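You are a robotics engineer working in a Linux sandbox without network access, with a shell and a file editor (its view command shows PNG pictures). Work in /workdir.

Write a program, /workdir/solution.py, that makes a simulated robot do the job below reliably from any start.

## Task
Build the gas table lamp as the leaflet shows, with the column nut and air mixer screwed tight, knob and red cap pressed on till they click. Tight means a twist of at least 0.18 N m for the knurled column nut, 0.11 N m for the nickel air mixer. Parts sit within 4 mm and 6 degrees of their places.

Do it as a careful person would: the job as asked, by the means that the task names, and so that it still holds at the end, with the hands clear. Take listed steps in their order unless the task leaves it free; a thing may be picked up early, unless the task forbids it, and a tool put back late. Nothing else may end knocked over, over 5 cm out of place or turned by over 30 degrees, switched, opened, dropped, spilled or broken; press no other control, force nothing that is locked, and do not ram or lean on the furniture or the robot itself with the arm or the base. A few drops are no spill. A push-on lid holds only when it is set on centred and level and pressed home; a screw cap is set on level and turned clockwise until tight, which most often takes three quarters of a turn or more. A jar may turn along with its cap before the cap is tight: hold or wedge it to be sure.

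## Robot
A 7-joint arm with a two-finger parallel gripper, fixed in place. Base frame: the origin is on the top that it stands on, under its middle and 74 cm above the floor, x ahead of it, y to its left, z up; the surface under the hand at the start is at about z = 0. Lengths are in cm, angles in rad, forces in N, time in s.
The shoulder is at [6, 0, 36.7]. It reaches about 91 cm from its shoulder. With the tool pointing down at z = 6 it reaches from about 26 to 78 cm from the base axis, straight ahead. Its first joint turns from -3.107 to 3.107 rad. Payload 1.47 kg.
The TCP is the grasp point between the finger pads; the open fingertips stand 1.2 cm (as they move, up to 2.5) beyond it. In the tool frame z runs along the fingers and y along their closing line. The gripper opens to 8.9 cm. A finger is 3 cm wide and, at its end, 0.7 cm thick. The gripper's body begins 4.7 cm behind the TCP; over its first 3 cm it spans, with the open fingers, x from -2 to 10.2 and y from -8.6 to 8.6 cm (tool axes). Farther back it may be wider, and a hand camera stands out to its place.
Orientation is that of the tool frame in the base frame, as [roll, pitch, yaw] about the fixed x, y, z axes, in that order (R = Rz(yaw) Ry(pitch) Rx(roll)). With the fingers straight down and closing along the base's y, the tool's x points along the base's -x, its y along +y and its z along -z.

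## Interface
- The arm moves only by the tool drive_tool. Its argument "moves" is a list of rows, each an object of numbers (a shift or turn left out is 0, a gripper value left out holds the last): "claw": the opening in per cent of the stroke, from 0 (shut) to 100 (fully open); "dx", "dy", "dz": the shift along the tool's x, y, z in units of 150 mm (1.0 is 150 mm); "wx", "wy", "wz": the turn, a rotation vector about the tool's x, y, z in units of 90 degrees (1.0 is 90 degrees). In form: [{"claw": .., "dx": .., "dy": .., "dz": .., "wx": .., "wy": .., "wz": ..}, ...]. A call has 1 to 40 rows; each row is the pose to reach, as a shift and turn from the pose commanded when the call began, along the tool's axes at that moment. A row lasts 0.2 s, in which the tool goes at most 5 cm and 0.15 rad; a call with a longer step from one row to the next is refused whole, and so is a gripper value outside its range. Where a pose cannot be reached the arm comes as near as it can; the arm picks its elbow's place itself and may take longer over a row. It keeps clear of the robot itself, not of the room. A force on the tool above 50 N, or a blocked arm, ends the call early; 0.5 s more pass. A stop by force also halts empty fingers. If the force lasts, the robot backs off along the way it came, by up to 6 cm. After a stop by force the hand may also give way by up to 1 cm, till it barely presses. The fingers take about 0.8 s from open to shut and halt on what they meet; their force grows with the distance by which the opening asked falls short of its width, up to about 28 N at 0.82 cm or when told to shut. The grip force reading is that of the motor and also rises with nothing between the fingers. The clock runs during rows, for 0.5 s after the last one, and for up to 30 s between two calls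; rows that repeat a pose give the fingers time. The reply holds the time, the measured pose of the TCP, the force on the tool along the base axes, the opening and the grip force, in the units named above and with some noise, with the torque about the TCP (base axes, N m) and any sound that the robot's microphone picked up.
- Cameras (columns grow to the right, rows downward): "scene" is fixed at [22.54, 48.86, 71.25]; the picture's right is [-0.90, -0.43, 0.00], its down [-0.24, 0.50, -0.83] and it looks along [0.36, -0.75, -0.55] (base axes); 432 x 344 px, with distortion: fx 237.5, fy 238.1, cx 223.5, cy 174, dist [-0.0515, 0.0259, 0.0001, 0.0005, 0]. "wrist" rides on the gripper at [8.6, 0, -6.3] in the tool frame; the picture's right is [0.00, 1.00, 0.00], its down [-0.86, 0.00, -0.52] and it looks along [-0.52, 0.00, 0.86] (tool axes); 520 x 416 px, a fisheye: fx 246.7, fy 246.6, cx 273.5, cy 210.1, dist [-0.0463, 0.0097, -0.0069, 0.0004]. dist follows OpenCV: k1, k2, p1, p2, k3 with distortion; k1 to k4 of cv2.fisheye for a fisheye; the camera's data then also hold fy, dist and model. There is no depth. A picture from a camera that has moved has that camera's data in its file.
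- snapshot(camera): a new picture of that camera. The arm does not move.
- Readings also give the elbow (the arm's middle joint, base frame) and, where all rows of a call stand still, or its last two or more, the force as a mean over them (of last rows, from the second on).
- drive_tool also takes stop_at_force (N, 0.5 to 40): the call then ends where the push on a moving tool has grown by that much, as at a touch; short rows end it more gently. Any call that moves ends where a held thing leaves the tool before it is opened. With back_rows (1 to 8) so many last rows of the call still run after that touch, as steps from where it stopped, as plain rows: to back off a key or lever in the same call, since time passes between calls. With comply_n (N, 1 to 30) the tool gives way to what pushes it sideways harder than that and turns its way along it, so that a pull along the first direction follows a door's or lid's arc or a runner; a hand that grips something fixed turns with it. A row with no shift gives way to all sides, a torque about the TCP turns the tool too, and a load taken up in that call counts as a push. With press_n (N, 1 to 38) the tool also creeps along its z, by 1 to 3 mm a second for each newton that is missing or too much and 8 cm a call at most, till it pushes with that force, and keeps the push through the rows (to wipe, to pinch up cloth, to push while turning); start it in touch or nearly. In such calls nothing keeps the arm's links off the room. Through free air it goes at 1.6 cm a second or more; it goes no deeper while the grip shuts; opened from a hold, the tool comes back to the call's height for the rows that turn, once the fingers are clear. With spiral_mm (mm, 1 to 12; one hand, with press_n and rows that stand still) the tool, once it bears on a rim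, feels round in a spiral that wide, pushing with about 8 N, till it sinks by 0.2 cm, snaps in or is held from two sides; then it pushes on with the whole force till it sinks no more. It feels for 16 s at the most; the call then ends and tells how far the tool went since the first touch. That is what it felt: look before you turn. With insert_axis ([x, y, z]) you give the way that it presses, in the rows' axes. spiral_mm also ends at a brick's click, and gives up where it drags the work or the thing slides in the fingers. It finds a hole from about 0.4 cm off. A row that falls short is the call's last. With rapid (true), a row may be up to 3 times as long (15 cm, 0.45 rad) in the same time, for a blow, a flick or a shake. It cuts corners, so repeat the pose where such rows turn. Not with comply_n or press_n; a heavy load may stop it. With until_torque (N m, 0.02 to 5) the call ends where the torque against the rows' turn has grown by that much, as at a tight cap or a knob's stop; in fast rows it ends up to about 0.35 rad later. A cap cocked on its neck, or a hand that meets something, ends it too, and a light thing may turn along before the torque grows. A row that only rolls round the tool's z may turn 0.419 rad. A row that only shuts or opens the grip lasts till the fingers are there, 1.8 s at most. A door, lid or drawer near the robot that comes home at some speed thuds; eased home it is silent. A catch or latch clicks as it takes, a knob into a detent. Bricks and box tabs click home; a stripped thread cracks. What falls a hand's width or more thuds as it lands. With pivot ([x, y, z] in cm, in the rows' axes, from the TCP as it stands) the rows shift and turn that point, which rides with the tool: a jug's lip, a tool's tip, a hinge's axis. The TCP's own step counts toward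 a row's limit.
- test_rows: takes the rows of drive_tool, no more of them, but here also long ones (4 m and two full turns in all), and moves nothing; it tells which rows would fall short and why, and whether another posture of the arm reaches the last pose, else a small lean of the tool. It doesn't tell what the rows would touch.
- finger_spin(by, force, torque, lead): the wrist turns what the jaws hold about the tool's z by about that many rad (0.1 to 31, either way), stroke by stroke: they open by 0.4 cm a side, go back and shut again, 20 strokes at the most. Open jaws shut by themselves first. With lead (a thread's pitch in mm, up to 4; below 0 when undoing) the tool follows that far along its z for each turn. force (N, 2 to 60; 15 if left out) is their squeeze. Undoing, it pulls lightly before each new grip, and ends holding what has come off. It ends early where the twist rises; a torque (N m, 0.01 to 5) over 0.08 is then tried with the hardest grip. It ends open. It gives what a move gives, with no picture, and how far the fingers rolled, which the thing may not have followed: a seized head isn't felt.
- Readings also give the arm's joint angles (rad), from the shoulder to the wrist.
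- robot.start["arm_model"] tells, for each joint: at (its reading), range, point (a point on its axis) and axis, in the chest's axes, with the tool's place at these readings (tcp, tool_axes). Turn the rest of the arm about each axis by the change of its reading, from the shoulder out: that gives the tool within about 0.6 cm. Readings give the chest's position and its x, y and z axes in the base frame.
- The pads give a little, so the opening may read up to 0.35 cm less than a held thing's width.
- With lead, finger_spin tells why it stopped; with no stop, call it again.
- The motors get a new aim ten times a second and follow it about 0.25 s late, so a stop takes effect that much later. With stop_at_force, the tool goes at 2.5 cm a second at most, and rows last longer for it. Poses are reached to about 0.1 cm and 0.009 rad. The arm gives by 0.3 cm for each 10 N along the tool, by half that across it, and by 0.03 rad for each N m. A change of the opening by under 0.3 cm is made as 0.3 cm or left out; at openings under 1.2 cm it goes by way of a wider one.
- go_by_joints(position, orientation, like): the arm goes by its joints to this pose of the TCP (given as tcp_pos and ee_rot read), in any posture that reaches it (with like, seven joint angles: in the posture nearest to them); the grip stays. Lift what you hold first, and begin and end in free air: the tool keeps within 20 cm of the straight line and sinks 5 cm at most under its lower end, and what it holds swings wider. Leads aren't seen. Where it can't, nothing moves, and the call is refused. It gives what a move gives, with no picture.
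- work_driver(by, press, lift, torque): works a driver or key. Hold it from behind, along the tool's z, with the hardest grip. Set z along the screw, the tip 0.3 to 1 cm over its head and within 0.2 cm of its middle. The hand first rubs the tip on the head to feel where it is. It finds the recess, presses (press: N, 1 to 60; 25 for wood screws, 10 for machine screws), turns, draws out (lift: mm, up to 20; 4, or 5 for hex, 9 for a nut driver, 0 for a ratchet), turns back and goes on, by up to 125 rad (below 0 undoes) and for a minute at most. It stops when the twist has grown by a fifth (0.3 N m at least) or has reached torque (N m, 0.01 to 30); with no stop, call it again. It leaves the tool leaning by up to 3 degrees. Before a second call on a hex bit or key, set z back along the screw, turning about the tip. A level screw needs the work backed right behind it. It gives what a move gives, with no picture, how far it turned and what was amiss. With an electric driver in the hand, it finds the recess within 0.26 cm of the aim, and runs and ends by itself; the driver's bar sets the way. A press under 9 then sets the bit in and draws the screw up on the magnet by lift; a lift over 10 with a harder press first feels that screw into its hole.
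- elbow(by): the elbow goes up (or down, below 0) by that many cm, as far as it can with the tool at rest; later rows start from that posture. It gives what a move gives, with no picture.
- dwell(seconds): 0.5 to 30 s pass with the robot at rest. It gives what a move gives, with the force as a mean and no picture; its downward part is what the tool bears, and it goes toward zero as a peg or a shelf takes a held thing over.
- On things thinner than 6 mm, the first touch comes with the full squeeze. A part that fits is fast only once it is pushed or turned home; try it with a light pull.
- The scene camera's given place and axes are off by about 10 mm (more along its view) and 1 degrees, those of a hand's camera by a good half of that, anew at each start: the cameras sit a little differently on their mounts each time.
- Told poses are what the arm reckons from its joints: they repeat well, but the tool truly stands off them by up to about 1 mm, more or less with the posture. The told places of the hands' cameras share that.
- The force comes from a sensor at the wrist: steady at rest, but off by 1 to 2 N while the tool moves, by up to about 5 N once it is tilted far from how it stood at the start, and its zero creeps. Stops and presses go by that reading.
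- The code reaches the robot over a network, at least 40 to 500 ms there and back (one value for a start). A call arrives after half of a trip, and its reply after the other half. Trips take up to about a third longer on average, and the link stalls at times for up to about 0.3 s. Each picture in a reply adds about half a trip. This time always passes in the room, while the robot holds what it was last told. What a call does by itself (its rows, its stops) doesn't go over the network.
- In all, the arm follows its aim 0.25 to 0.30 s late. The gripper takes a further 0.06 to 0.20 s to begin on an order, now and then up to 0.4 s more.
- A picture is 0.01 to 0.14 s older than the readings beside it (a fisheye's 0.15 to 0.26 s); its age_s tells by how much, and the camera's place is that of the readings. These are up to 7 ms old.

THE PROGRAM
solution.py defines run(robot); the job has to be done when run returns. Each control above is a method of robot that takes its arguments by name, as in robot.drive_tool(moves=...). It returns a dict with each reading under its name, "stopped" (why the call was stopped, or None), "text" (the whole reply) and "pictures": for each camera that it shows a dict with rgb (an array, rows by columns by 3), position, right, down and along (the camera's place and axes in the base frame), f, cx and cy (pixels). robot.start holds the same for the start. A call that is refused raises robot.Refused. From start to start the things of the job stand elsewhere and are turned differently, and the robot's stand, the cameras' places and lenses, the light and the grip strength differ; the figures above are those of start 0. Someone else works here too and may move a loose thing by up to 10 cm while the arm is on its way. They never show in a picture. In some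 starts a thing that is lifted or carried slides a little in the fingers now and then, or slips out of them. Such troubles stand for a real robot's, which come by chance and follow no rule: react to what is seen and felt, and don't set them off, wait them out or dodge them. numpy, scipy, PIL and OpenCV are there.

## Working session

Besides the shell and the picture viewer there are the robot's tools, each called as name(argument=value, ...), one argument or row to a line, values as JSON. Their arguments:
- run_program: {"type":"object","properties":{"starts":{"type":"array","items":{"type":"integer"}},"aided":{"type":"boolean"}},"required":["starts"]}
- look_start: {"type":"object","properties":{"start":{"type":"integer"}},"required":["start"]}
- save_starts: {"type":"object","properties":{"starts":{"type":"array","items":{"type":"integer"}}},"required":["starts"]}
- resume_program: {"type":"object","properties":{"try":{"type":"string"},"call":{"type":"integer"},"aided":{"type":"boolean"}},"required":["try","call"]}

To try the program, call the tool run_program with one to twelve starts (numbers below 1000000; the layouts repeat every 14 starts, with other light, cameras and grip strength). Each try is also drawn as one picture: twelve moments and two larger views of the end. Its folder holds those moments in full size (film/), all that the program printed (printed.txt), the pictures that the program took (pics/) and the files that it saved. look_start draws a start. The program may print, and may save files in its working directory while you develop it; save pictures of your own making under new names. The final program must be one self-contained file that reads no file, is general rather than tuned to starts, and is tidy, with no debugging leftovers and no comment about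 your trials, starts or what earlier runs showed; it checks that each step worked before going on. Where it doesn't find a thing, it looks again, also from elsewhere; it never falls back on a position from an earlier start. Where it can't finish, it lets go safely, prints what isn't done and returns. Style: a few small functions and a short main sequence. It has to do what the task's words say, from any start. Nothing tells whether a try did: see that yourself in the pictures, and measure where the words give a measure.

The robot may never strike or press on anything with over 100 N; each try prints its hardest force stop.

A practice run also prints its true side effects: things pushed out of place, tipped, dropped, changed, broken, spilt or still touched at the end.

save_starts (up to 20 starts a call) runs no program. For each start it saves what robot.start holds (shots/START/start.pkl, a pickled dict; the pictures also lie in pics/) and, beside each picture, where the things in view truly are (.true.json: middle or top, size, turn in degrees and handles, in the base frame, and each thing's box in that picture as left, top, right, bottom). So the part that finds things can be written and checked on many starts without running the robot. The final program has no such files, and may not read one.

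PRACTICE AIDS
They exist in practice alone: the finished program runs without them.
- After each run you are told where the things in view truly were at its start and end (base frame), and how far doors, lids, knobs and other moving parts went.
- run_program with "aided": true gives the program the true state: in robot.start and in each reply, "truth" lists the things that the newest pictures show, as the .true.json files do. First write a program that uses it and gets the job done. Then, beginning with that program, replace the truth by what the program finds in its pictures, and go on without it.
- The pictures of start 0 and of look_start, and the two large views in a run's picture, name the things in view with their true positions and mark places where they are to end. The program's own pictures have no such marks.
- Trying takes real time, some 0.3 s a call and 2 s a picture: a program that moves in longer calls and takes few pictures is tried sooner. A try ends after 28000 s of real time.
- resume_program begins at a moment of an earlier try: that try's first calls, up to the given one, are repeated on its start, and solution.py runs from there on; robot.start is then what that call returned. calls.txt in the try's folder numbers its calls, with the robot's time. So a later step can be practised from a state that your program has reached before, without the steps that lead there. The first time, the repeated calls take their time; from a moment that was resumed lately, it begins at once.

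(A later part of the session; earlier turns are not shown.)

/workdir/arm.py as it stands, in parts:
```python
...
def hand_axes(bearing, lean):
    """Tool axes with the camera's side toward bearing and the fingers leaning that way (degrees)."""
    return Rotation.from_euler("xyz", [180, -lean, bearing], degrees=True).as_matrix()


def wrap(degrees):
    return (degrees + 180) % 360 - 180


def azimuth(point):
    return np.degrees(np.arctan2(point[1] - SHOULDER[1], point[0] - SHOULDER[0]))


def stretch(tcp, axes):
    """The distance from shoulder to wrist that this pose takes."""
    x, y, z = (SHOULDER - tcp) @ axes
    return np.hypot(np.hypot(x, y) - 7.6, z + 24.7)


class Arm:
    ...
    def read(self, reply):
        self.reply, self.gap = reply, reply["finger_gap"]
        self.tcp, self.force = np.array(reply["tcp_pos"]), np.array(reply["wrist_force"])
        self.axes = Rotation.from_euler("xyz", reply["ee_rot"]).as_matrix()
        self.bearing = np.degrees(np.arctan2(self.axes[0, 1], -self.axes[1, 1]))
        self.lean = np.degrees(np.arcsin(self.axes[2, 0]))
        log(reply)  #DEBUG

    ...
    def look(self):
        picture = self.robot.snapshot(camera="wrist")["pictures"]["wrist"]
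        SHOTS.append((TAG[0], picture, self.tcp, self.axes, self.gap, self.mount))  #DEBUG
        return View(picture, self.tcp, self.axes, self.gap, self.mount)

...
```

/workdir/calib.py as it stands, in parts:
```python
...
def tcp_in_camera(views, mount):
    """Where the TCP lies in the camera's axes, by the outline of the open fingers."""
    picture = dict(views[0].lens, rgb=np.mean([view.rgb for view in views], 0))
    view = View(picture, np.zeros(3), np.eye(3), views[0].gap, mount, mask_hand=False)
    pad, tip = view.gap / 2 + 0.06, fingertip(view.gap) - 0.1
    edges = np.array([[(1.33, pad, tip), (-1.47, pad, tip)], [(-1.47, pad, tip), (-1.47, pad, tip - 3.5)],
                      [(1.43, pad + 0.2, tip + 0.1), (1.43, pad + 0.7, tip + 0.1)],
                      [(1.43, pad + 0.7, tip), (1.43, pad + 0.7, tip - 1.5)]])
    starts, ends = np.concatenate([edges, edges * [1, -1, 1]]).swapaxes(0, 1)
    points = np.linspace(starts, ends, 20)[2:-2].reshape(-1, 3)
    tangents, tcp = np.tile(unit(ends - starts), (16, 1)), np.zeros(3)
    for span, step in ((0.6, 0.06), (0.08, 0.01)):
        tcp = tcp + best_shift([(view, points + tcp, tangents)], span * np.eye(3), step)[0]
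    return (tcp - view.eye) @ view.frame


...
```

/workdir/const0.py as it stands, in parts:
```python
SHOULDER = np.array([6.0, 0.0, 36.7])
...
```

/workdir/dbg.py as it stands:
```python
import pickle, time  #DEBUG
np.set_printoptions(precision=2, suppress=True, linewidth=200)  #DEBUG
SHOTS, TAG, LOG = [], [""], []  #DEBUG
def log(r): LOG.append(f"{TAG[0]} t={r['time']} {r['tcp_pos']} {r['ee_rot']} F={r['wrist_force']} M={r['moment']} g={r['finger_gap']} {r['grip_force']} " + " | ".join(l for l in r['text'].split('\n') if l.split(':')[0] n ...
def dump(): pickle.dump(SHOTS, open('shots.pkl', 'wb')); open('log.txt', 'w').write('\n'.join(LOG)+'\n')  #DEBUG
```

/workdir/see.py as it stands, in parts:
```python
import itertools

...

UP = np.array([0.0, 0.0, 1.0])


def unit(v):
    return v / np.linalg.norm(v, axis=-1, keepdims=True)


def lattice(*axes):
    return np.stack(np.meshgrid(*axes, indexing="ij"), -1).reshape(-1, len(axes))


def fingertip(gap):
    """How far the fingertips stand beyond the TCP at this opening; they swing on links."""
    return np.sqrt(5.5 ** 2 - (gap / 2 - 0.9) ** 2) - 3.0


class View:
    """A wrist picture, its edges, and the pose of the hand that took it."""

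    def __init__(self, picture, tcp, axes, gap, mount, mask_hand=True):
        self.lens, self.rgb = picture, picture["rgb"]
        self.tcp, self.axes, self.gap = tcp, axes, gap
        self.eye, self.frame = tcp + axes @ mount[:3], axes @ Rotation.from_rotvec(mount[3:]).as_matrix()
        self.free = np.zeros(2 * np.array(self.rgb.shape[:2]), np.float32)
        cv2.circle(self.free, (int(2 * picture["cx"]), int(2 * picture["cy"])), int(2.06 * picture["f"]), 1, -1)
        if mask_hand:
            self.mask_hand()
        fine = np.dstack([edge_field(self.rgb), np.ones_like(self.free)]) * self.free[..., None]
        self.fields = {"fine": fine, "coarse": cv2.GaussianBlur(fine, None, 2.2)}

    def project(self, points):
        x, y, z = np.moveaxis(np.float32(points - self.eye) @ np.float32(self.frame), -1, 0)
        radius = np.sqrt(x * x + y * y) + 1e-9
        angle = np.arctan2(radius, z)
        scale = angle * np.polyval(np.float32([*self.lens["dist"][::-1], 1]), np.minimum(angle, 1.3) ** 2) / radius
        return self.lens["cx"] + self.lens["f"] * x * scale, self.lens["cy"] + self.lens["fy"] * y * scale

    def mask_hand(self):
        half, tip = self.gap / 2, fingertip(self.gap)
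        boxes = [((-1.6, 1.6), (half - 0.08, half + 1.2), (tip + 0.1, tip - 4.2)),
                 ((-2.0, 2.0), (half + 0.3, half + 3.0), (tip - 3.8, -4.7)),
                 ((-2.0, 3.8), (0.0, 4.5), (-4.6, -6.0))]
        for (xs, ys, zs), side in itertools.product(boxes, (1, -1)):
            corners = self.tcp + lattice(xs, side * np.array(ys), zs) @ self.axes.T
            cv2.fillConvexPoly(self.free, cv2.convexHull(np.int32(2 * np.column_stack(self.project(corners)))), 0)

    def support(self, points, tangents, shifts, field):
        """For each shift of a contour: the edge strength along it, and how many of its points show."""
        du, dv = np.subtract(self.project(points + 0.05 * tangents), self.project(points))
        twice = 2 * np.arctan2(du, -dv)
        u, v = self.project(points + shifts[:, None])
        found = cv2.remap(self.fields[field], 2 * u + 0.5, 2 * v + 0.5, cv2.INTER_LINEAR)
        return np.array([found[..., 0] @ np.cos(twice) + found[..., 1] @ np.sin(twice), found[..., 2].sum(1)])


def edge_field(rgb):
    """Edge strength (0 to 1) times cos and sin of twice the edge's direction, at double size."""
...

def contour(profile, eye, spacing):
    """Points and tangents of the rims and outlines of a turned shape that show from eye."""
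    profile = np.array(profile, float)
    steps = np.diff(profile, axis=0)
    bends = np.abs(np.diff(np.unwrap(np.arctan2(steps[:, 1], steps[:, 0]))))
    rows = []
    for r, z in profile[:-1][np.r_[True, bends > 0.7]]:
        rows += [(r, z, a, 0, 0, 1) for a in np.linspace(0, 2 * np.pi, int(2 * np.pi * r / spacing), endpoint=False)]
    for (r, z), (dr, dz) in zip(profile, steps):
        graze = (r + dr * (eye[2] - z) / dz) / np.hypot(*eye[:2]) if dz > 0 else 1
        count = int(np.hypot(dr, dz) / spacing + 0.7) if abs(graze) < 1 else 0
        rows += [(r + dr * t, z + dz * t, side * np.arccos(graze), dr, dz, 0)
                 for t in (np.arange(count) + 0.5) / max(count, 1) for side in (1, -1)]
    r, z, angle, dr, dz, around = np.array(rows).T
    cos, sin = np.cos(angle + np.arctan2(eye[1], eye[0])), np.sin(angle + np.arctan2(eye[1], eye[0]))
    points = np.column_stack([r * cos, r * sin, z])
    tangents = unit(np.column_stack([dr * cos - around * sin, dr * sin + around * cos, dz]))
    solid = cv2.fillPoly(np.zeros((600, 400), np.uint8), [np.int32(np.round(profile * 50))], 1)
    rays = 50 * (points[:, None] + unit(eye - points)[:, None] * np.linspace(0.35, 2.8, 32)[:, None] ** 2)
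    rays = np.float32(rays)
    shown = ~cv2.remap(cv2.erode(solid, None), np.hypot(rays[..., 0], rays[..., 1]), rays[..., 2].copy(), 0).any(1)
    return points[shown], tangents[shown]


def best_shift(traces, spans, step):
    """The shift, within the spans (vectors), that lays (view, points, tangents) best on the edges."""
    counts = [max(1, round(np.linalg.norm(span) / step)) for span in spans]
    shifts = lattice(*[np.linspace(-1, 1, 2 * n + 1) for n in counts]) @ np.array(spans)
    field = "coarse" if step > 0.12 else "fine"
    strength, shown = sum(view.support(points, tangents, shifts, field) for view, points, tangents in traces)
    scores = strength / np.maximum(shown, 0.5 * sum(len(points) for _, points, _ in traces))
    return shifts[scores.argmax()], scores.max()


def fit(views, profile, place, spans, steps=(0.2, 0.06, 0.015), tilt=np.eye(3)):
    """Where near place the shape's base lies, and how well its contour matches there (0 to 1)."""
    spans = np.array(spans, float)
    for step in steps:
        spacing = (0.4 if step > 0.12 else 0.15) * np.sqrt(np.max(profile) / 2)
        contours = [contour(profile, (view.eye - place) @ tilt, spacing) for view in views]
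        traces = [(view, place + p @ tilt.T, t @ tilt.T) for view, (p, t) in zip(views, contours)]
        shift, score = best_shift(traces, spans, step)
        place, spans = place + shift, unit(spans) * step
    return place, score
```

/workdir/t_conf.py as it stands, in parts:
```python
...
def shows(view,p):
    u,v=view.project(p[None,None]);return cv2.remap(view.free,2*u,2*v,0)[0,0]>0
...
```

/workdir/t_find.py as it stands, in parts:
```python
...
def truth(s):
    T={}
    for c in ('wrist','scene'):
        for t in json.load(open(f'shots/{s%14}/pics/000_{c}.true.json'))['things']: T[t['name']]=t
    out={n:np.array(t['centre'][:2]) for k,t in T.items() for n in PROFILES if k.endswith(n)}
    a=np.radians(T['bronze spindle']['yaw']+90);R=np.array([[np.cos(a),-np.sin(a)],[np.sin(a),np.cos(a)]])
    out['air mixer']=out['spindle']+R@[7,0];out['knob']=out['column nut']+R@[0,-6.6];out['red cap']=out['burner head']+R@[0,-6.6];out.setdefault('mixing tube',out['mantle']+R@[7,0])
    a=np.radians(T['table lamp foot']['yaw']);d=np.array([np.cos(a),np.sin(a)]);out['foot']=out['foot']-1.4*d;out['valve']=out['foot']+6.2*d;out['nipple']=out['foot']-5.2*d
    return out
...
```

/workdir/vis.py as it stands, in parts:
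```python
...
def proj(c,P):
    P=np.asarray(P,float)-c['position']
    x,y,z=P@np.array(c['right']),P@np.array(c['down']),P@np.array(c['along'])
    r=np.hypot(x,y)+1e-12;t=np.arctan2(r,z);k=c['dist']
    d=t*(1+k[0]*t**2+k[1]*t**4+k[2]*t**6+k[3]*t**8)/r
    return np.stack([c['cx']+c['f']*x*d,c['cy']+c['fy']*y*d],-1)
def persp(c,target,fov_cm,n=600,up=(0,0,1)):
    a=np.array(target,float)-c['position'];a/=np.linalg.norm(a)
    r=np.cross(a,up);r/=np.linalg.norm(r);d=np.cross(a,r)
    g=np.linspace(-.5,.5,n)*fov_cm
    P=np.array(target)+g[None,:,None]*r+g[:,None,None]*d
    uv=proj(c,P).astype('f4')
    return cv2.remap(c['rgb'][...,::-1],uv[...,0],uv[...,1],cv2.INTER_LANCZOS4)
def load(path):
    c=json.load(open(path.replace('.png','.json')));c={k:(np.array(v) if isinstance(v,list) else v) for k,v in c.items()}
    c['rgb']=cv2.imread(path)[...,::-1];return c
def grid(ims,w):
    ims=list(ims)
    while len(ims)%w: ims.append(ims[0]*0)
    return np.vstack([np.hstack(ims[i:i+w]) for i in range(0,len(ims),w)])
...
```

```bash
cd /workdir && cat > t_gal.py <<'E'
exec(open('t_find.py').read().split("if __name__")[0])
M=pickle.load(open('mounts.pkl','rb'))
def crop(view,target,fov,n=240,marks=()):
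    a=unit(target-view.eye);r=unit(np.cross(a,UP));d=np.cross(a,r)
    g=np.linspace(-.5,.5,n)*fov
    P=target+g[None,:,None]*r+g[:,None,None]*d
    return cv2.remap(view.rgb[...,::-1],*view.project(P),cv2.INTER_LANCZOS4)
import vis,glob
T=truth(0)
views=[]
for f in sorted(glob.glob('runs/00[3-7]_start0/shots.pkl')):
    S=pickle.load(open(f,'rb'));print(f,len(S),type(S[0]),len(S[0]))
E
python3 t_gal.py; cat lib0.py | head -60; cat prof2.py | head -40
```

```text
runs/003_start0/shots.pkl 21 <class 'tuple'> 3
runs/004_start0/shots.pkl 28 <class 'tuple'> 3
runs/005_start0/shots.pkl 15 <class 'tuple'> 3
runs/006_start0/shots.pkl 24 <class 'tuple'> 3
runs/007_start0/shots.pkl 13 <class 'tuple'> 6
import numpy as np, cv2, pickle, json
from scipy.spatial.transform import Rotation as Rot
np.set_printoptions(precision=3, suppress=True, linewidth=200)
def down(yaw=0., lean=0.):
    return Rot.from_euler('z', yaw, degrees=True)*Rot.from_euler('y', -lean, degrees=True)*Rot.from_euler('y', 180, degrees=True)
class Arm:
    def __init__(s, robot):
        s.robot=robot; s.r=robot.start; s.shots=[]
    @property
    def p(s): return np.array(s.r['tcp_pos'],float)
    @property
    def R(s): return Rot.from_euler('xyz', s.r['ee_rot'])
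    def rows(s,p,R=None,claw=None,step=4.0,hold=0):
        R=s.R if R is None else R
        d=s.R.inv().apply(np.array(p,float)-s.p); w=(s.R.inv()*R).as_rotvec()
        n=int(max(1,np.ceil(np.linalg.norm(d)/step),np.ceil(np.linalg.norm(w)/0.14)))
        out=[]
        for k in list(range(1,n+1))+[n]*hold:
            a=d*k/n/15; b=w*k/n/(np.pi/2)
            row=dict(dx=a[0],dy=a[1],dz=a[2],wx=b[0],wy=b[1],wz=b[2])
            if claw is not None: row['claw']=claw
            out.append({k:float(v) for k,v in row.items()})
        return out
    def go(s,p,R=None,claw=None,step=4.0,hold=0,**kw):
        s.r=s.robot.drive_tool(moves=s.rows(p,R,claw,step,hold),**kw)
        return s.r
    def snap(s,name,cam='wrist'):
        r=s.robot.snapshot(camera=cam)
        s.shots.append((name,r,s.r))
        return r
    def save(s):
        pickle.dump(s.shots,open('shots.pkl','wb'))
POS.update(valve=(33.1,-45.3),nipple=(33.3,-33.9))
PR.update(
cover=[(2.85,0),*dome(2.9,.65,.55,1.4,.04,3),(.55,0)],
spindle=[(1.3,0),(1.3,.2),(1.1,.45),(1.28,1),(1.1,1.55),(1.25,1.8),(1.25,2),(.55,2),(.55,0)],
ball=[*dome(1.1,0,1.1,3,.39,8),(.55,3),(.55,0)],
nut=[(1.3,0),(1.3,1.3),(.4,1.6),(.4,2.35),(.25,2.6),(0,2.6),(0,0)],
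cowl=[(1.9,0),(1.9,.8),(2.4,.8),(2.4,1.05),(.7,2.15),(.7,3.0),(0,3.2),(0,0)],
cap=[(.8,0),(.8,1.6),(0,1.8),(0,0)],
foot=[(6.6,0),(6.6,.6),(6,.9),*dome(5.6,1.2,.5,1.6,.04,2),(.5,10.2),(0,10.2),(0,0)],
valve=[(.9,0),(.9,2.8),(.45,2.8),(.45,0)],
nipple=[(.75,1),(.75,1.6),(.42,1.6),(.42,2.9),(0,3.1),(0,1)],
)
```

```bash
cd /workdir && cat > t_gal.py <<'E'
exec(open('t_find.py').read().split("if __name__")[0])
import vis,glob
T=truth(0)
C=[]
for f in sorted(glob.glob('runs/00[3-6]_start0/shots.pkl')):
    S=pickle.load(open(f,'rb'))
    for n,r,rr in S:
        if 'wrist' in r['pictures']:
            c={k:(np.array(v) if isinstance(v,list) else v) for k,v in r['pictures']['wrist'].items()};C.append(c)
ims=[]
for n,p in T.items():
    h=PROFILES[n][:,1].max();r=PROFILES[n][:,0].max()
    t=np.r_[p,(0 if n in('foot','valve','nipple') else .9)+h/2]
    def q(c):
        d=t-c['position'];D=np.linalg.norm(d);a=np.arccos(d@c['along']/D)
        uv=vis.proj(c,t)
        return D+100*(a>.8)+100*(uv[1]>250)+(8 if -d[2]/D>.9 else 0)
    c=min(C,key=q)
    im=vis.persp(c,t,max(2*r,h)*1.25+1.5,220);cv2.putText(im,n,(3,14),0,.5,(0,255,255),1);ims.append(im)
cv2.imwrite('v/a.png',vis.grid(ims,6))
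E
python3 t_gal.py
```

```text
(no output)
```

View /workdir/v/a.png

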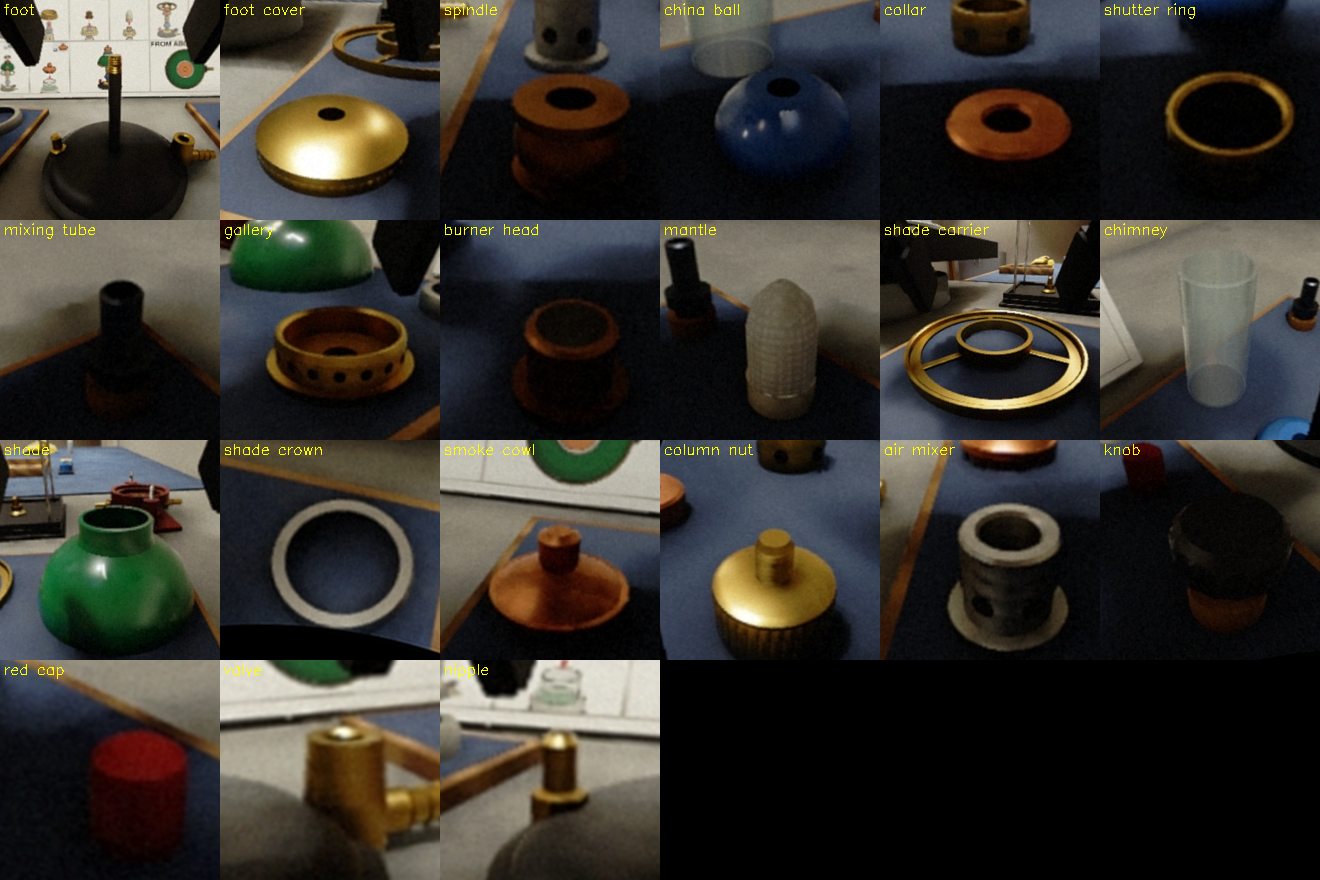

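```bash
cd /workdir && grep -n "test_rows" -B6 -A6 e*.py | head -80; head -c 2500 runs/002_start1/printed.txt; for r in 003 004 005 006; do echo == $r; grep -i -m6 "short\|posture" runs/${r}_start0/printed.txt | cut -c1-400; done; head -8 runs/007_start0/calls.txt | cut -c1-200
```

```text
== 003
== 004
== 005
== 006
1 4.7 s drive_tool
2 5.1 s snapshot
3 8.3 s drive_tool
4 8.7 s snapshot
5 15.4 s drive_tool
6 15.8 s snapshot
7 19.5 s drive_tool
8 19.9 s snapshothead: cannot open 'runs/002_start1/printed.txt' for reading: No such file or directory
```

```bash
cd /workdir && mkdir -p old && cp see.py kit.py arm.py calib.py old/ && python3 - <<'E'
s=open('see.py').read()
a=s.index('def contour(');b=s.index('def best_shift')
s=s[:a]+'''class Shape:
    """Turned pieces on one axis, given as half cross-sections; those in `among` only hide them."""

    def __init__(self, profiles, among=()):
        self.profiles, self.size = profiles, np.ptp(np.vstack(profiles), axis=0).max()
        solid = np.zeros((1400, 350), np.uint8)
        for profile in (*profiles, *among):
            cv2.fillPoly(solid, [np.int32(np.round(profile * 50))], 1)
        self.solid = cv2.erode(solid, None)

    def contour(self, eye, spacing):
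        """Points and tangents of the rims and outlines that show from eye."""
        rows = []
        for profile in self.profiles:
            steps = np.diff(profile, axis=0)
            bends = np.abs(np.diff(np.unwrap(np.arctan2(steps[:, 1], steps[:, 0]))))
            for r, z in profile[:-1][np.r_[True, bends > 0.7]]:
                rows += [(r, z, angle, 0, 0, 1) for angle in around(int(2 * np.pi * r / spacing))]
            for (r, z), (dr, dz) in zip(profile, steps):
                graze = (r + dr * (eye[2] - z) / dz) / (np.hypot(*eye[:2]) + 1e-6) if dz > 0 else 1
                count = int(np.hypot(dr, dz) / spacing + 0.7) if abs(graze) < 1 else 0
                rows += [(r + dr * t, z + dz * t, side * np.arccos(graze), dr, dz, 0)
                         for t in (np.arange(count) + 0.5) / max(count, 1) for side in (1, -1)]
        r, z, angle, dr, dz, rim = np.array(rows).T
        cos, sin = np.cos(angle + np.arctan2(eye[1], eye[0])), np.sin(angle + np.arctan2(eye[1], eye[0]))
        points = np.column_stack([r * cos, r * sin, z])
        tangents = unit(np.column_stack([dr * cos - rim * sin, dr * sin + rim * cos, dz]))
        rays = np.float32(50 * (points[:, None] + unit(eye - points)[:, None] * np.linspace(0.35, 2.8, 32)[:, None] ** 2))
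        shown = ~cv2.remap(self.solid, np.hypot(rays[..., 0], rays[..., 1]), rays[..., 2].copy(), 0).any(1)
        return points[shown], tangents[shown]


'''+s[b:]
s=s.replace('''def fit(views, profile, place''','''def fit(views, shape, place''').replace("np.sqrt(np.max(profile) / 2)","np.sqrt(shape.size / 2)").replace("contour(profile, (view.eye","shape.contour((view.eye")
s=s.replace('''def fingertip''','''def around(count):
    return np.linspace(0, 2 * np.pi, count, endpoint=False)


def rims(profile):
    """Points on the circles that the corners of a half cross-section sweep."""
    return np.array([(r * np.cos(angle), r * np.sin(angle), z) for r, z in profile for angle in around(8 + int(6 * r))])


def fingertip''')
s=s.replace('''UP = np.array([0.0, 0.0, 1.0])''','''UP = np.array([0.0, 0.0, 1.0])
FLAT = np.eye(3)[:2]''')
a=s.index('    def __init__(self, picture');b=s.index('    def project')
s=s[:a]+'''    def __init__(self, picture, tcp, axes, gap, mount, hidden=()):
        self.lens, self.rgb = picture, picture["rgb"]
        self.tcp, self.axes, self.gap = tcp, axes, gap
        self.eye, self.frame = tcp + axes @ mount[:3], axes @ Rotation.from_rotvec(mount[3:]).as_matrix()
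        self.free = np.zeros(2 * np.array(self.rgb.shape[:2]), np.float32)
        cv2.circle(self.free, (int(2 * picture["cx"]), int(2 * picture["cy"])), int(2.06 * picture["f"]), 1, -1)
        for corners in hidden:
            pixels = np.column_stack(self.project(tcp + corners @ axes.T))
            cv2.fillConvexPoly(self.free, cv2.convexHull(np.int32(2 * pixels)), 0)
        fine = np.dstack([edge_field(self.rgb), np.ones_like(self.free)]) * self.free[..., None]
        self.fields = {"fine": fine, "coarse": cv2.GaussianBlur(fine, None, 2.2)}

'''+s[b:]
a=s.index('    def mask_hand');b=s.index('    def support')
s=s[:a]+'''    def shows(self, point):
        return cv2.remap(self.free, *2 * np.array(self.project(point[None, None])), cv2.INTER_NEAREST).all()

'''+s[b:]
s=s.replace('''class View:''','''def fingers(gap):
    """The pieces of the hand that its camera sees, each as corners in tool axes."""
    half, tip = gap / 2, fingertip(gap)
    boxes = [((-1.6, 1.6), (half - 0.08, half + 1.2), (tip + 0.1, tip - 4.2)),
             ((-2.0, 2.0), (half + 0.3, half + 3.0), (tip - 3.8, -4.7)),
             ((-2.0, 3.8), (0.0, 4.5), (-4.6, -6.0))]
    return [lattice(*box) * [1, side, 1] for box in boxes for side in (1, -1)]


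class View:''')
open('see.py','w').write(s)
s=open('calib.py').read().replace(", mask_hand=False","");open('calib.py','w').write(s)
E
cat > kit.py <<'E'

# ---------------------------------------------------------------- the kit

# Half cross-sections as "radius,height": up the outside, over the top, down the bore.
PROFILES = {name: np.array([corner.split(",") for corner in text.split()], float) for name, text in {
    "foot": "6.58,0 6.58,.55 6,.9 5.5,1.2 3,1.5 .46,1.6 .46,10 .4,10.2 0,10.2 0,0",
    "rod": ".46,6 .46,10 .4,10.2 0,10.2 0,6",
    "valve": ".9,.8 .9,2.9 .45,2.9 .45,.8",
    "nipple": ".73,1.2 .73,1.8 .4,1.8 .4,3.05 .25,3.2 0,3.25 0,1.2",
    "holder": "1.15,0 1.15,1.15 .7,1.15 .7,0",
    "red cap": ".8,0 .8,1.63 0,1.8 0,0",
    "knob": ".35,0 .35,1.2 .6,1.2 .6,2 1.3,2 1.3,2.9 0,3 0,0",
    "foot cover": "2.89,0 2.89,.65 1.8,1.13 .5,1.38 .5,0",
    "spindle": "1.3,0 1.3,.2 1.06,.45 1.28,1 1.08,1.6 1.22,1.8 1.22,2 .49,2 .49,0",
    "china ball": "1.1,0 1.85,.55 2.2,1.1 2.28,1.5 2.2,1.9 1.85,2.45 1.1,3 .5,3 .5,0",
    "collar": "1.38,0 1.4,.9 1.2,1 .52,.98 .52,0",
    "column nut": "1.3,0 1.3,1.33 .4,1.6 .4,2.35 .27,2.6 0,2.6 0,0",
    "air mixer": "1.6,0 1.6,.35 1.18,.37 1.18,2.78 .78,2.78 .7,0",
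    "shutter ring": "1.48,0 1.5,1.6 1.24,1.57 1.24,0",
    "mixing tube": ".66,0 .66,1.4 1.18,1.4 1.18,2.5 .66,2.55 .66,4.75 .48,4.8 .48,0",
    "gallery": "2.95,0 2.95,.33 2.55,.33 2.55,1.62 2.3,1.62 2.28,.33 .7,.33 .7,0",
    "burner head": "1.33,0 1.35,.4 .98,.4 .98,1.9 .75,2 .75,0",
    "mantle": "1.34,0 1.35,1.18 1.25,1.2 1.2,3.5 .95,4.2 .55,4.75 0,5 0,0",
    "shade carrier": "6.48,0 6.5,.8 6.32,.75 6.2,.3 5.52,.3 5.52,0 2.95,0 2.95,1.12 2.58,1.12 2.58,0",
    "chimney": "2.2,0 2.2,10 1.97,10 1.97,0",
    "shade": "6.14,0 5.95,1.4 5.45,2.65 4.75,3.7 3.8,4.55 2.6,5.15 2.57,6.75 2.3,6.8 2.3,0",
    "shade crown": "2.95,0 2.95,1 2.85,1.2 2.28,1.2 2.28,0",
    "smoke cowl": "1.9,0 1.9,.8 2.4,.8 2.4,1.08 .68,2.05 .68,2.98 0,3.2 0,0",
}.items()}

# How a thing shows: the strength of its contour, then log red/green, log green/blue and log green.
LOOKS = {
    "foot": (.65, .11, .14, 3.9), "red cap": (.66, .95, .24, 4.1), "knob": (.40, .09, .09, 3.7),
    "foot cover": (.73, .20, .60, 4.9), "spindle": (.60, .31, .52, 4.5), "china ball": (.70, -.56, -.46, 4.0),
    "collar": (.69, .32, .21, 4.7), "column nut": (.55, .18, .49, 4.8), "air mixer": (.54, .03, .05, 4.9),
    "shutter ring": (.58, .10, .29, 4.4), "mixing tube": (.40, .05, -.01, 3.5), "gallery": (.53, .16, .50, 5.0),
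    "burner head": (.55, .38, .49, 4.1), "mantle": (.50, .04, .07, 5.1), "shade carrier": (.55, .12, .36, 4.8),
    "chimney": (.35, -.05, -.04, 4.6), "shade": (.53, -.93, .58, 4.4), "shade crown": (.68, .04, .04, 4.4),
    "smoke cowl": (.59, .52, .60, 4.5),
}
IN_HOLDER = ("knob", "mixing tube")
FELT = 0.9
E
cat > find.py <<'E'

# ---------------------------------------------------------------- finding things

def standing(name):
    return Shape([PROFILES[name]] + [PROFILES["holder"]] * (name in IN_HOLDER))


def radius(name):
    return PROFILES[name][:, 0].max()


def nearest(views, place, count):
    return sorted(views, key=lambda view: (not view.shows(place), np.linalg.norm(view.eye - place)))[:count]


def likeness(views, name, place, score):
    """About 1 where both contour and colour are those of the named thing."""
    side = PROFILES[name][:PROFILES[name][:, 1].argmax() + 1]
    r, z = (np.interp(np.linspace(0, len(side) - 1, 12), np.arange(len(side)), column) for column in (side - [0.12, 0]).T)
    samples = []
    for view in views:
        angle = np.arctan2(*(view.eye - place)[1::-1]) + np.linspace(-1.2, 1.2, 9)[:, None]
        points = place + np.stack(np.broadcast_arrays(r * np.cos(angle), r * np.sin(angle), z), -1)
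        samples.append(cv2.remap(view.rgb, *view.project(points), cv2.INTER_LINEAR).reshape(-1, 3))
    red, green, blue = np.log(np.vstack(samples) + 8.0).T
    colour = np.median([red - green, green - blue, green], axis=1)
    return score / LOOKS[name][0] - np.linalg.norm((colour - LOOKS[name][1:]) * [0.8, 0.5, 0.25])


def sightings(views, name, spots):
    """The likeliest places of a thing within 2.5 cm of any of the spots, as (likeness, name, place)."""
    shape = standing(name)
    for span, step, count, keep in ((2.5, 0.3, 3, 10), (0.4, 0.08, 5, 4)):
        found = []
        for spot in spots:
            near = nearest(views, spot, count)
            place, score = fit(near, shape, spot, span * FLAT, (step,))
            found.append((likeness(near, name, place, score), name, place))
        found = sorted(found, key=lambda sighting: -sighting[0])[:keep]
        spots = [place for _, _, place in found]
    return found


def recognise(views, names, spots, known):
    """The known places and those of the named things; no two things share a place."""
    places = dict(known)
    found = [sighting for name in names for sighting in sightings(views, name, spots * [1, 1, name != "foot"])]
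    for merit, name, place in sorted(found, key=lambda sighting: -sighting[0]):
        apart = all(np.linalg.norm((place - other)[:2]) > radius(name) + radius(key) - 0.7 for key, other in places.items())
        MERITS.append((merit, name, place, apart, name not in places))  #DEBUG
        if merit > 0.4 and apart and name not in places:
            places[name] = place
    return places


def find_trays(views):
    """Outlines of the blue felt trays in the views, as corner points."""
    xs, ys = np.arange(-40, 90, 0.5), np.arange(-100, 100, 0.5)
    ground = lattice(xs, ys, [FELT]).reshape(len(xs), len(ys), 3)
    votes = np.zeros(ground.shape[:2])
    for view in views:
        u, v = view.project(ground)
        rgb = cv2.remap(cv2.blur(view.rgb, (3, 3)), u, v, cv2.INTER_LINEAR).astype(float)
        weight = cv2.remap(view.free, 2 * u, 2 * v, cv2.INTER_LINEAR) * (np.linalg.norm(ground - view.eye, axis=2) < 70)
        votes += weight * np.where(rgb[..., 2] > 1.15 * rgb[..., 0] + 3, 2, -1)
    felt = cv2.morphologyEx(np.uint8(votes > 0), cv2.MORPH_OPEN, None)
    felt = cv2.morphologyEx(felt, cv2.MORPH_CLOSE, np.ones((7, 7)))
    boxes = [cv2.minAreaRect(patch) for patch in cv2.findContours(felt, cv2.RETR_EXTERNAL, cv2.CHAIN_APPROX_SIMPLE)[0]]
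    return [cv2.boxPoints(box)[:, ::-1] / 2 + [xs[0], ys[0]] for box in boxes if 40 < min(box[1]) and max(box[1]) < 76]


def spots_within(corners, margin):
    """A 5 cm grid over the convex outline of the corners, at the felt's height."""
    outline = cv2.convexHull(np.float32(corners))
    spots = lattice(np.arange(-40, 90, 5.0), np.arange(-100, 100, 5.0), [FELT])
    return spots[[cv2.pointPolygonTest(outline, spot[:2], True) > -margin for spot in spots]]
E
cat > dev.py <<'E'
for f in 'see const0 dbg arm kit calib find'.split(): exec(open('/workdir/'+f+'.py').read())
import json,sys,glob
from vis import grid
def truth(s):
    T={}
    for c in ('wrist','scene'):
        for t in json.load(open(f'shots/{s%14}/pics/000_{c}.true.json'))['things']: T[t['name']]=t
    out={n:np.array(t['centre'][:2]) for k,t in T.items() for n in PROFILES if k.endswith(n)}
    a=np.radians(T['bronze spindle']['yaw']+90);R=np.array([[np.cos(a),-np.sin(a)],[np.sin(a),np.cos(a)]])
    out['air mixer']=out['spindle']+R@[7,0];out['knob']=out['column nut']+R@[0,-6.6];out['red cap']=out['burner head']+R@[0,-6.6];out.setdefault('mixing tube',out['mantle']+R@[7,0])
    a=np.radians(T['table lamp foot']['yaw']);d=np.array([np.cos(a),np.sin(a)]);out['foot']=out['foot']-1.4*d;out['valve']=out['foot']+6.2*d;out['nipple']=out['foot']-5.2*d
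    return {n:np.r_[p,0 if n in('foot','valve','nipple') else .9] for n,p in out.items()}
def mkview(x,mount=None): return View(*x[1:5],x[5] if mount is None else mount,fingers(x[4]))
def crop(view,target,fov,n=240,pts=(),gamma=.7):
    a=unit(target-view.eye);r=unit(np.cross(view.frame[:,1],a));d=np.cross(a,r)
    g=np.linspace(-.5,.5,n)*fov
    P=target+g[None,:,None]*r+g[:,None,None]*d
    im=cv2.remap(view.rgb[...,::-1],*view.project(P),cv2.INTER_LANCZOS4);im=np.uint8(255*(im/255)**gamma)
    for Q,col in zip(pts,[(0,0,255),(0,255,0),(255,255,0)]):
        q=Q-view.eye;q=q/(q@a)[:,None]*np.linalg.norm(target-view.eye)
        for u,v in zip((q@r/fov+.5)*(n-1),(q@d/fov+.5)*(n-1)): cv2.circle(im,(int(u*16),int(v*16)),10,col,-1,cv2.LINE_AA,4)
    return im
def label(im,t): cv2.putText(im,t,(3,12),0,.42,(0,255,255),1);return im
E
cat > t_rec.py <<'E'
exec(open('dev.py').read())
M=pickle.load(open('mounts.pkl','rb'))
for s in M:
    MERITS=[]
    S=pickle.load(open(f'runs/007_start{s}/shots.pkl','rb'));views=[mkview(x,M[s]) for x in S];T=truth(s)
    t0=time.time();trays=find_trays(views);sp=spots_within(np.vstack(trays),1)
    P=recognise(views,LOOKS,sp,{})
    print(s,len(trays),len(sp),f'{time.time()-t0:.0f}s',len(P),'maxerr',max(np.linalg.norm(P[n]-T[n]) for n in P))
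    print('  low true',sorted((round(float(m),2),n) for m,n,p,a,f in MERITS if a and f)[:5])
    print('  high false',[(round(float(m),2),n,min(T,key=lambda k:np.linalg.norm(T[k]-p)),a) for m,n,p,a,f in MERITS if np.linalg.norm(p-T[n])>1.5][:4], 'free',[(round(float(m),2),n) for m,n,p,a,f in MERITS if a and np.linalg.norm(p-T[n])>1.5][:2])
E
sed -i 's/^SHOTS, TAG, LOG = \[\], \[""\], \[\]/SHOTS, TAG, LOG, MERITS = [], [""], [], []/' dbg.py; python3 t_rec.py
```

```text
0 2 94 22s 19 maxerr 0.19780040444852373
  low true [(0.77, 'knob'), (0.82, 'mixing tube'), (0.83, 'chimney'), (0.83, 'column nut'), (0.83, 'shade crown')]
  high false [(0.78, 'mantle', 'column nut', False), (0.67, 'mantle', 'shutter ring', False), (0.66, 'knob', 'shutter ring', False), (0.64, 'gallery', 'foot cover', False)] free [(0.24, 'chimney')]
4 2 96 19s 19 maxerr 0.1715707412903079
  low true [(0.82, 'chimney'), (0.86, 'mixing tube'), (0.86, 'smoke cowl'), (0.88, 'red cap'), (0.9, 'china ball')]
  high false [(0.81, 'mantle', 'column nut', False), (0.76, 'mantle', 'foot cover', False), (0.73, 'gallery', 'foot cover', False), (0.7, 'knob', 'shutter ring', False)] free []
5 2 96 21s 19 maxerr 0.14866068747318584
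  low true [(0.88, 'mixing tube'), (0.89, 'knob'), (0.91, 'column nut'), (0.92, 'collar'), (0.94, 'burner head')]
  high false [(0.79, 'knob', 'shutter ring', False), (0.78, 'mantle', 'column nut', False), (0.78, 'mantle', 'column nut', False), (0.71, 'gallery', 'foot cover', False)] free []
8 2 93 20s 19 maxerr 0.18683214391533956
  low true [(0.81, 'foot'), (0.85, 'chimney'), (0.85, 'knob'), (0.86, 'mixing tube'), (0.86, 'shade crown')]
  high false [(0.74, 'mantle', 'collar', False), (0.73, 'knob', 'shutter ring', False), (0.73, 'mantle', 'column nut', False), (0.73, 'mantle', 'column nut', False)] free []
9 2 96 21s 19 maxerr 0.21037169486410798
  low true [(0.76, 'mixing tube'), (0.82, 'knob'), (0.85, 'chimney'), (0.87, 'china ball'), (0.9, 'shutter ring')]
  high false [(0.95, 'mantle', 'foot cover', False), (0.94, 'mantle', 'foot cover', False), (0.89, 'mantle', 'column nut', False), (0.81, 'knob', 'foot cover', False)] free []
6 2 96 21s 19 maxerr 0.18915082852243598
  low true [(0.7, 'chimney'), (0.71, 'knob'), (0.72, 'mixing tube'), (0.78, 'smoke cowl'), (0.84, 'china ball')]
  high false [(0.83, 'mantle', 'column nut', False), (0.73, 'knob', 'shutter ring', False), (0.73, 'knob', 'shutter ring', False), (0.68, 'mantle', 'collar', False)] free []
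```

```bash
cd /workdir && cat >> kit.py <<'E'

# The leaflet's order. A part meets the piece it goes onto with its base at the height entry and is home at seat.
# It is gripped where it has this width, with the fingers no lower than floor over its base.
Step = collections.namedtuple("Step", "onto entry seat width floor")
STEPS = {
    "red cap": Step("nipple", 3.25, 1.8, 1.6, 0.4),
    "knob": Step("valve", 2.95, 1.75, 2.6, 1.5),
    "foot cover": Step("rod", 10.2, 1.6, 5.8, 0.15),
    "spindle": Step("rod", 10.2, 3.0, 2.6, 0.6),
    "china ball": Step("rod", 10.2, 5.0, 4.6, 0.5),
    "collar": Step("rod", 10.2, 8.0, 2.8, 0.2),
    "column nut": Step("rod", 10.2, 9.0, 2.6, 0.3),
    "air mixer": Step("column nut", 11.6, 10.6, 2.4, 0.7),
    "shutter ring": Step("air mixer", 13.4, 10.9, 3.0, 0.3),
    "mixing tube": Step("air mixer", 13.4, 12.0, 1.33, 2.7),
    "gallery": Step("mixing tube", 16.8, 14.5, 5.1, 0.55),
    "burner head": Step("mixing tube", 16.8, 14.8, 2.0, 1.4),
    "mantle": Step("burner head", 16.8, 15.2, 2.5, 1.3),
    "shade carrier": Step("gallery", 16.1, 14.8, 5.9, 0.5),
    "chimney": Step("gallery", 16.1, 14.8, 4.4, 7.5),
    "shade": Step("chimney", 19.6, 15.1, 5.15, 5.4),
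    "shade crown": Step("chimney", 24.8, 21.0, 5.9, 0.2),
    "smoke cowl": Step("chimney", 24.8, 24.0, 1.4, 2.2),
}
E
sed -i 's/^import itertools/import collections\nimport itertools/' see.py
cat > plan.py <<'E'

# ---------------------------------------------------------------- choosing a grip

def hold(name, lean):
    """Where the part's base lies in tool axes when it is gripped at this lean."""
    step, across = STEPS[name], -np.clip(lean / 45, -0.9, 0.9)
    height = step.floor + (1.5 - abs(across)) * np.sin(np.radians(abs(lean)))
    return np.array([across, 0, fingertip(step.width)]) - height * hand_axes(0, lean)[2]


def clearance(points, gap):
    """The least distance of points (tool axes) from fingers, knuckles, body and camera."""
    half, tip = gap / 2, fingertip(gap)
    boxes = np.array([[(-1.5, half, tip - 2), (1.5, half + 1.0, tip)], [(-1.6, half, tip - 4), (1.6, half + 1.8, tip - 2)],
                      [(-2, half, -9), (2, half + 4.1, tip - 4.5)], [(-2, 0, -9), (3.8, 4.5, -4.7)],
                      [(-4, 0, -30), (4, 5.5, -7.7)], [(3.8, 0, -10), (10.2, 2.5, -4.7)]])
    points = np.column_stack([points[:, 0], np.abs(points[:, 1]), points[:, 2]])[:, None]
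    return np.maximum(boxes[:, 0] - points, points - boxes[:, 1]).max(2).min()


def surroundings(trays):
    """Points that the hand keeps off: the robot's plate, and a funnel round the trays for whatever stands outside."""
    spots = lattice(np.arange(-40, 90, 1.5), np.arange(-110, 110, 1.5))
    outline = cv2.convexHull(np.float32(np.vstack(trays)))
    outside = -np.array([cv2.pointPolygonTest(outline, spot, True) for spot in spots])
    funnel = np.column_stack([spots, 1.75 * (outside - 1)])[(outside > 1) & (outside < 16)]
    return np.vstack([funnel, lattice(np.arange(0, 14.1), np.arange(-13.5, 13.6), [8, 10])])


def choose_grip(name, place, obstacles):
    """Bearing and lean of the most upright grip within reach that leaves room round the hand."""
    grips = []
    obstacles = obstacles[np.linalg.norm(obstacles - place, axis=1) < 28]
    for lean, turn in itertools.product(range(-24, 56, 4), range(-150, 151, 10)):
        axes = hand_axes(azimuth(place) + turn, lean)
        tcp = place - axes @ hold(name, lean)
        if spare_reach(tcp, axes) > 0.3:
            room = clearance((obstacles - tcp) @ axes, STEPS[name].width + 1.2)
            grips.append((min(room, 1.5) - abs(lean) / 60 - abs(turn) / 900, azimuth(place) + turn, lean, room))
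    return max(grips)[1:]
E
python3 - <<'E'
s=open('/workdir/arm.py').read()
a=s.index('def stretch');b=s.index('class Arm')
s=s[:a]+'''def spare_reach(tcp, axes):
    """How far the wrist stays within the arm's reach and off its column in this pose."""
    x, y, _ = (SHOULDER - tcp) @ axes
    wrist = tcp + axes @ [*7.6 * unit(np.array([x, y])), -24.7] - SHOULDER
    return min(64.7 - np.linalg.norm(wrist), np.hypot(*wrist[:2]) - 14)


'''+s[b:]
open('/workdir/arm.py','w').write(s)
E
sed -i "s/calib find'/calib find plan'/" dev.py
cat > t_plan.py <<'E'
exec(open('dev.py').read())
M=pickle.load(open('mounts.pkl','rb'))
S=pickle.load(open(f'runs/007_start0/shots.pkl','rb'));tr0=find_trays([mkview(x,M[0]) for x in S]);T0=truth(0);tr0.sort(key=lambda t:t[:,1].mean());print(tr0)
def mv(tr,a,b,T):
    z=lambda p:p[...,0]+1j*p[...,1]
    w=(z(tr)-z(T0[a]))*(z(T[b])-z(T[a]))/(z(T0[b])-z(T0[a]))+z(T[a]);return np.c_[w.real,w.imag]
R={}
for s in range(14):
    T=truth(s);sur=surroundings([mv(tr0[0],'spindle','mantle',T),mv(tr0[1],'foot cover','shade',T)])
    P={n:T[n] for n in LOOKS}
    for n in STEPS:
        ob=np.vstack([sur]+[p+rims(PROFILES[k]) for k,p in P.items() if k!=n])
        b,l,room=choose_grip(n,P[n],ob);R.setdefault(n,[]).append(f'{wrap(b-azimuth(P[n])):.0f}/{l}/{room:.1f}')
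        P[n]=np.r_[T[STEPS[n].onto if n in('knob','red cap') else 'foot'][:2],STEPS[n].seat]
for n in R: print(n,*R[n])
E
time python3 t_plan.py
```

```text
[array([[ 16. , -76. ],
       [ 16. , -51.5],
       [ 43. , -51.5],
       [ 43. , -76. ]]), array([[ 42.146, -29.183],
       [ 15.256, -26.195],
       [ 18.055,  -1.006],
       [ 44.945,  -3.994]])]
red cap 40/16/1.5 40/24/1.5 40/24/1.5 30/16/1.5 30/12/1.5 20/16/1.4 10/16/1.3 20/16/1.4 20/16/1.4 40/16/1.5 30/16/1.5 10/16/1.4 20/16/1.4 20/16/1.4
knob 30/12/1.5 -20/20/1.6 -20/16/1.6 -10/16/1.6 80/0/1.7 -20/12/1.6 50/12/1.6 -20/12/1.6 -20/12/1.6 0/12/1.7 -20/12/1.6 30/12/1.5 -20/12/1.6 -20/12/1.6
foot cover 40/0/1.8 30/0/1.6 20/0/1.8 30/0/1.5 40/0/2.3 30/0/1.7 10/0/1.6 30/0/1.7 20/0/1.5 40/0/1.7 40/0/2.0 30/0/1.7 40/0/1.8 20/0/1.8
spindle 0/0/1.8 50/0/1.6 0/0/1.6 0/0/1.7 50/0/1.7 30/0/1.6 60/0/1.7 30/0/1.6 0/0/1.5 10/0/1.5 0/0/1.6 0/0/1.7 30/0/1.6 0/0/1.7
china ball -130/0/1.5 -130/0/1.5 -130/0/1.5 -130/0/1.5 -130/0/1.5 -130/0/1.5 -130/0/1.5 -130/0/1.5 -130/0/1.5 -130/0/1.5 -130/0/1.5 -130/0/1.5 -130/0/1.5 -130/0/1.5
collar 0/0/1.5 80/0/1.5 -10/0/1.7 30/0/1.5 -10/0/1.6 70/0/1.5 -10/0/1.5 70/0/1.5 70/0/1.5 80/0/1.5 -10/0/1.6 -10/0/1.7 70/0/1.5 70/0/1.5
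column nut 0/0/1.5 70/0/2.2 -10/0/1.6 30/0/1.5 0/0/1.6 60/0/1.9 40/0/1.5 60/0/1.9 40/0/1.5 50/0/1.7 -10/0/1.6 0/0/1.6 60/0/1.9 40/0/1.5
air mixer 0/0/2.6 0/0/3.0 0/0/2.9 0/0/2.8 0/0/3.1 0/0/3.0 0/0/3.2 0/0/3.0 0/0/3.0 0/0/3.2 0/0/2.9 0/0/2.9 0/0/3.0 0/0/3.0
shutter ring 0/0/3.3 0/0/3.3 0/0/3.2 0/0/3.1 0/0/3.1 0/0/3.2 0/0/3.4 0/0/3.2 0/0/3.2 0/0/3.4 0/0/3.2 0/0/3.2 0/0/3.2 0/0/3.2
mixing tube 30/32/1.9 30/36/1.8 30/40/1.9 30/32/2.1 0/12/1.9 30/36/2.0 -10/24/1.6 30/36/2.0 30/36/2.0 -10/24/1.6 30/36/2.0 30/40/1.9 30/36/2.0 30/36/2.0
gallery 0/0/3.1 0/0/2.9 0/0/2.9 0/0/3.1 0/0/3.0 0/0/2.8 0/0/3.1 0/0/3.0 0/0/2.3 0/0/2.3 0/0/3.0 0/0/3.1 0/0/2.8 0/0/2.4
burner head 0/0/3.3 0/0/2.9 0/0/3.6 0/0/3.6 0/0/3.6 0/0/3.1 0/0/3.1 0/0/3.1 0/0/3.1 0/0/3.2 0/0/2.9 0/0/3.2 0/0/3.1 0/0/3.1
mantle 0/20/1.6 0/24/2.2 0/24/1.8 0/20/1.5 30/8/1.6 0/20/1.6 0/16/1.6 0/20/1.6 0/20/1.6 0/16/1.5 0/20/1.6 0/24/2.1 0/20/1.6 0/20/1.6
shade carrier -20/-8/2.1 -10/-8/2.0 -10/-8/2.2 -10/-8/1.6 -30/-12/2.1 -10/-8/2.1 -10/-8/2.1 -10/-8/2.0 0/-8/1.8 -120/28/1.5 -10/-8/2.1 -10/-8/2.0 -10/-8/2.2 -10/-12/2.2
chimney 0/0/2.6 0/4/2.6 0/4/2.4 0/4/2.2 0/0/2.4 0/4/2.5 0/0/3.1 0/4/2.5 0/4/2.5 0/0/2.7 0/4/2.4 0/4/2.9 0/4/2.5 0/4/2.5
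shade 0/0/3.1 0/0/2.5 0/0/3.0 0/0/2.8 0/0/2.9 0/0/2.5 0/0/3.2 0/0/2.6 0/0/2.9 0/0/3.2 0/0/2.4 0/0/3.0 0/0/2.9 0/0/2.8
shade crown -10/0/1.6 -110/0/1.6 -120/0/1.6 0/8/1.7 -130/0/1.6 -120/0/1.7 -110/0/1.6 -110/0/1.6 -110/0/1.6 -120/0/1.8 -120/0/1.6 -120/0/1.5 -110/0/1.5 -120/0/1.7
smoke cowl 0/0/3.7 0/0/3.4 0/0/3.7 0/0/3.7 0/0/3.7 0/0/3.5 0/0/4.1 0/0/3.4 0/0/3.6 0/0/3.4 0/0/3.5 0/0/3.2 0/0/3.4 0/0/3.4
real	1m51.896s
user	1m51.302s
sys	0m0.709s
```

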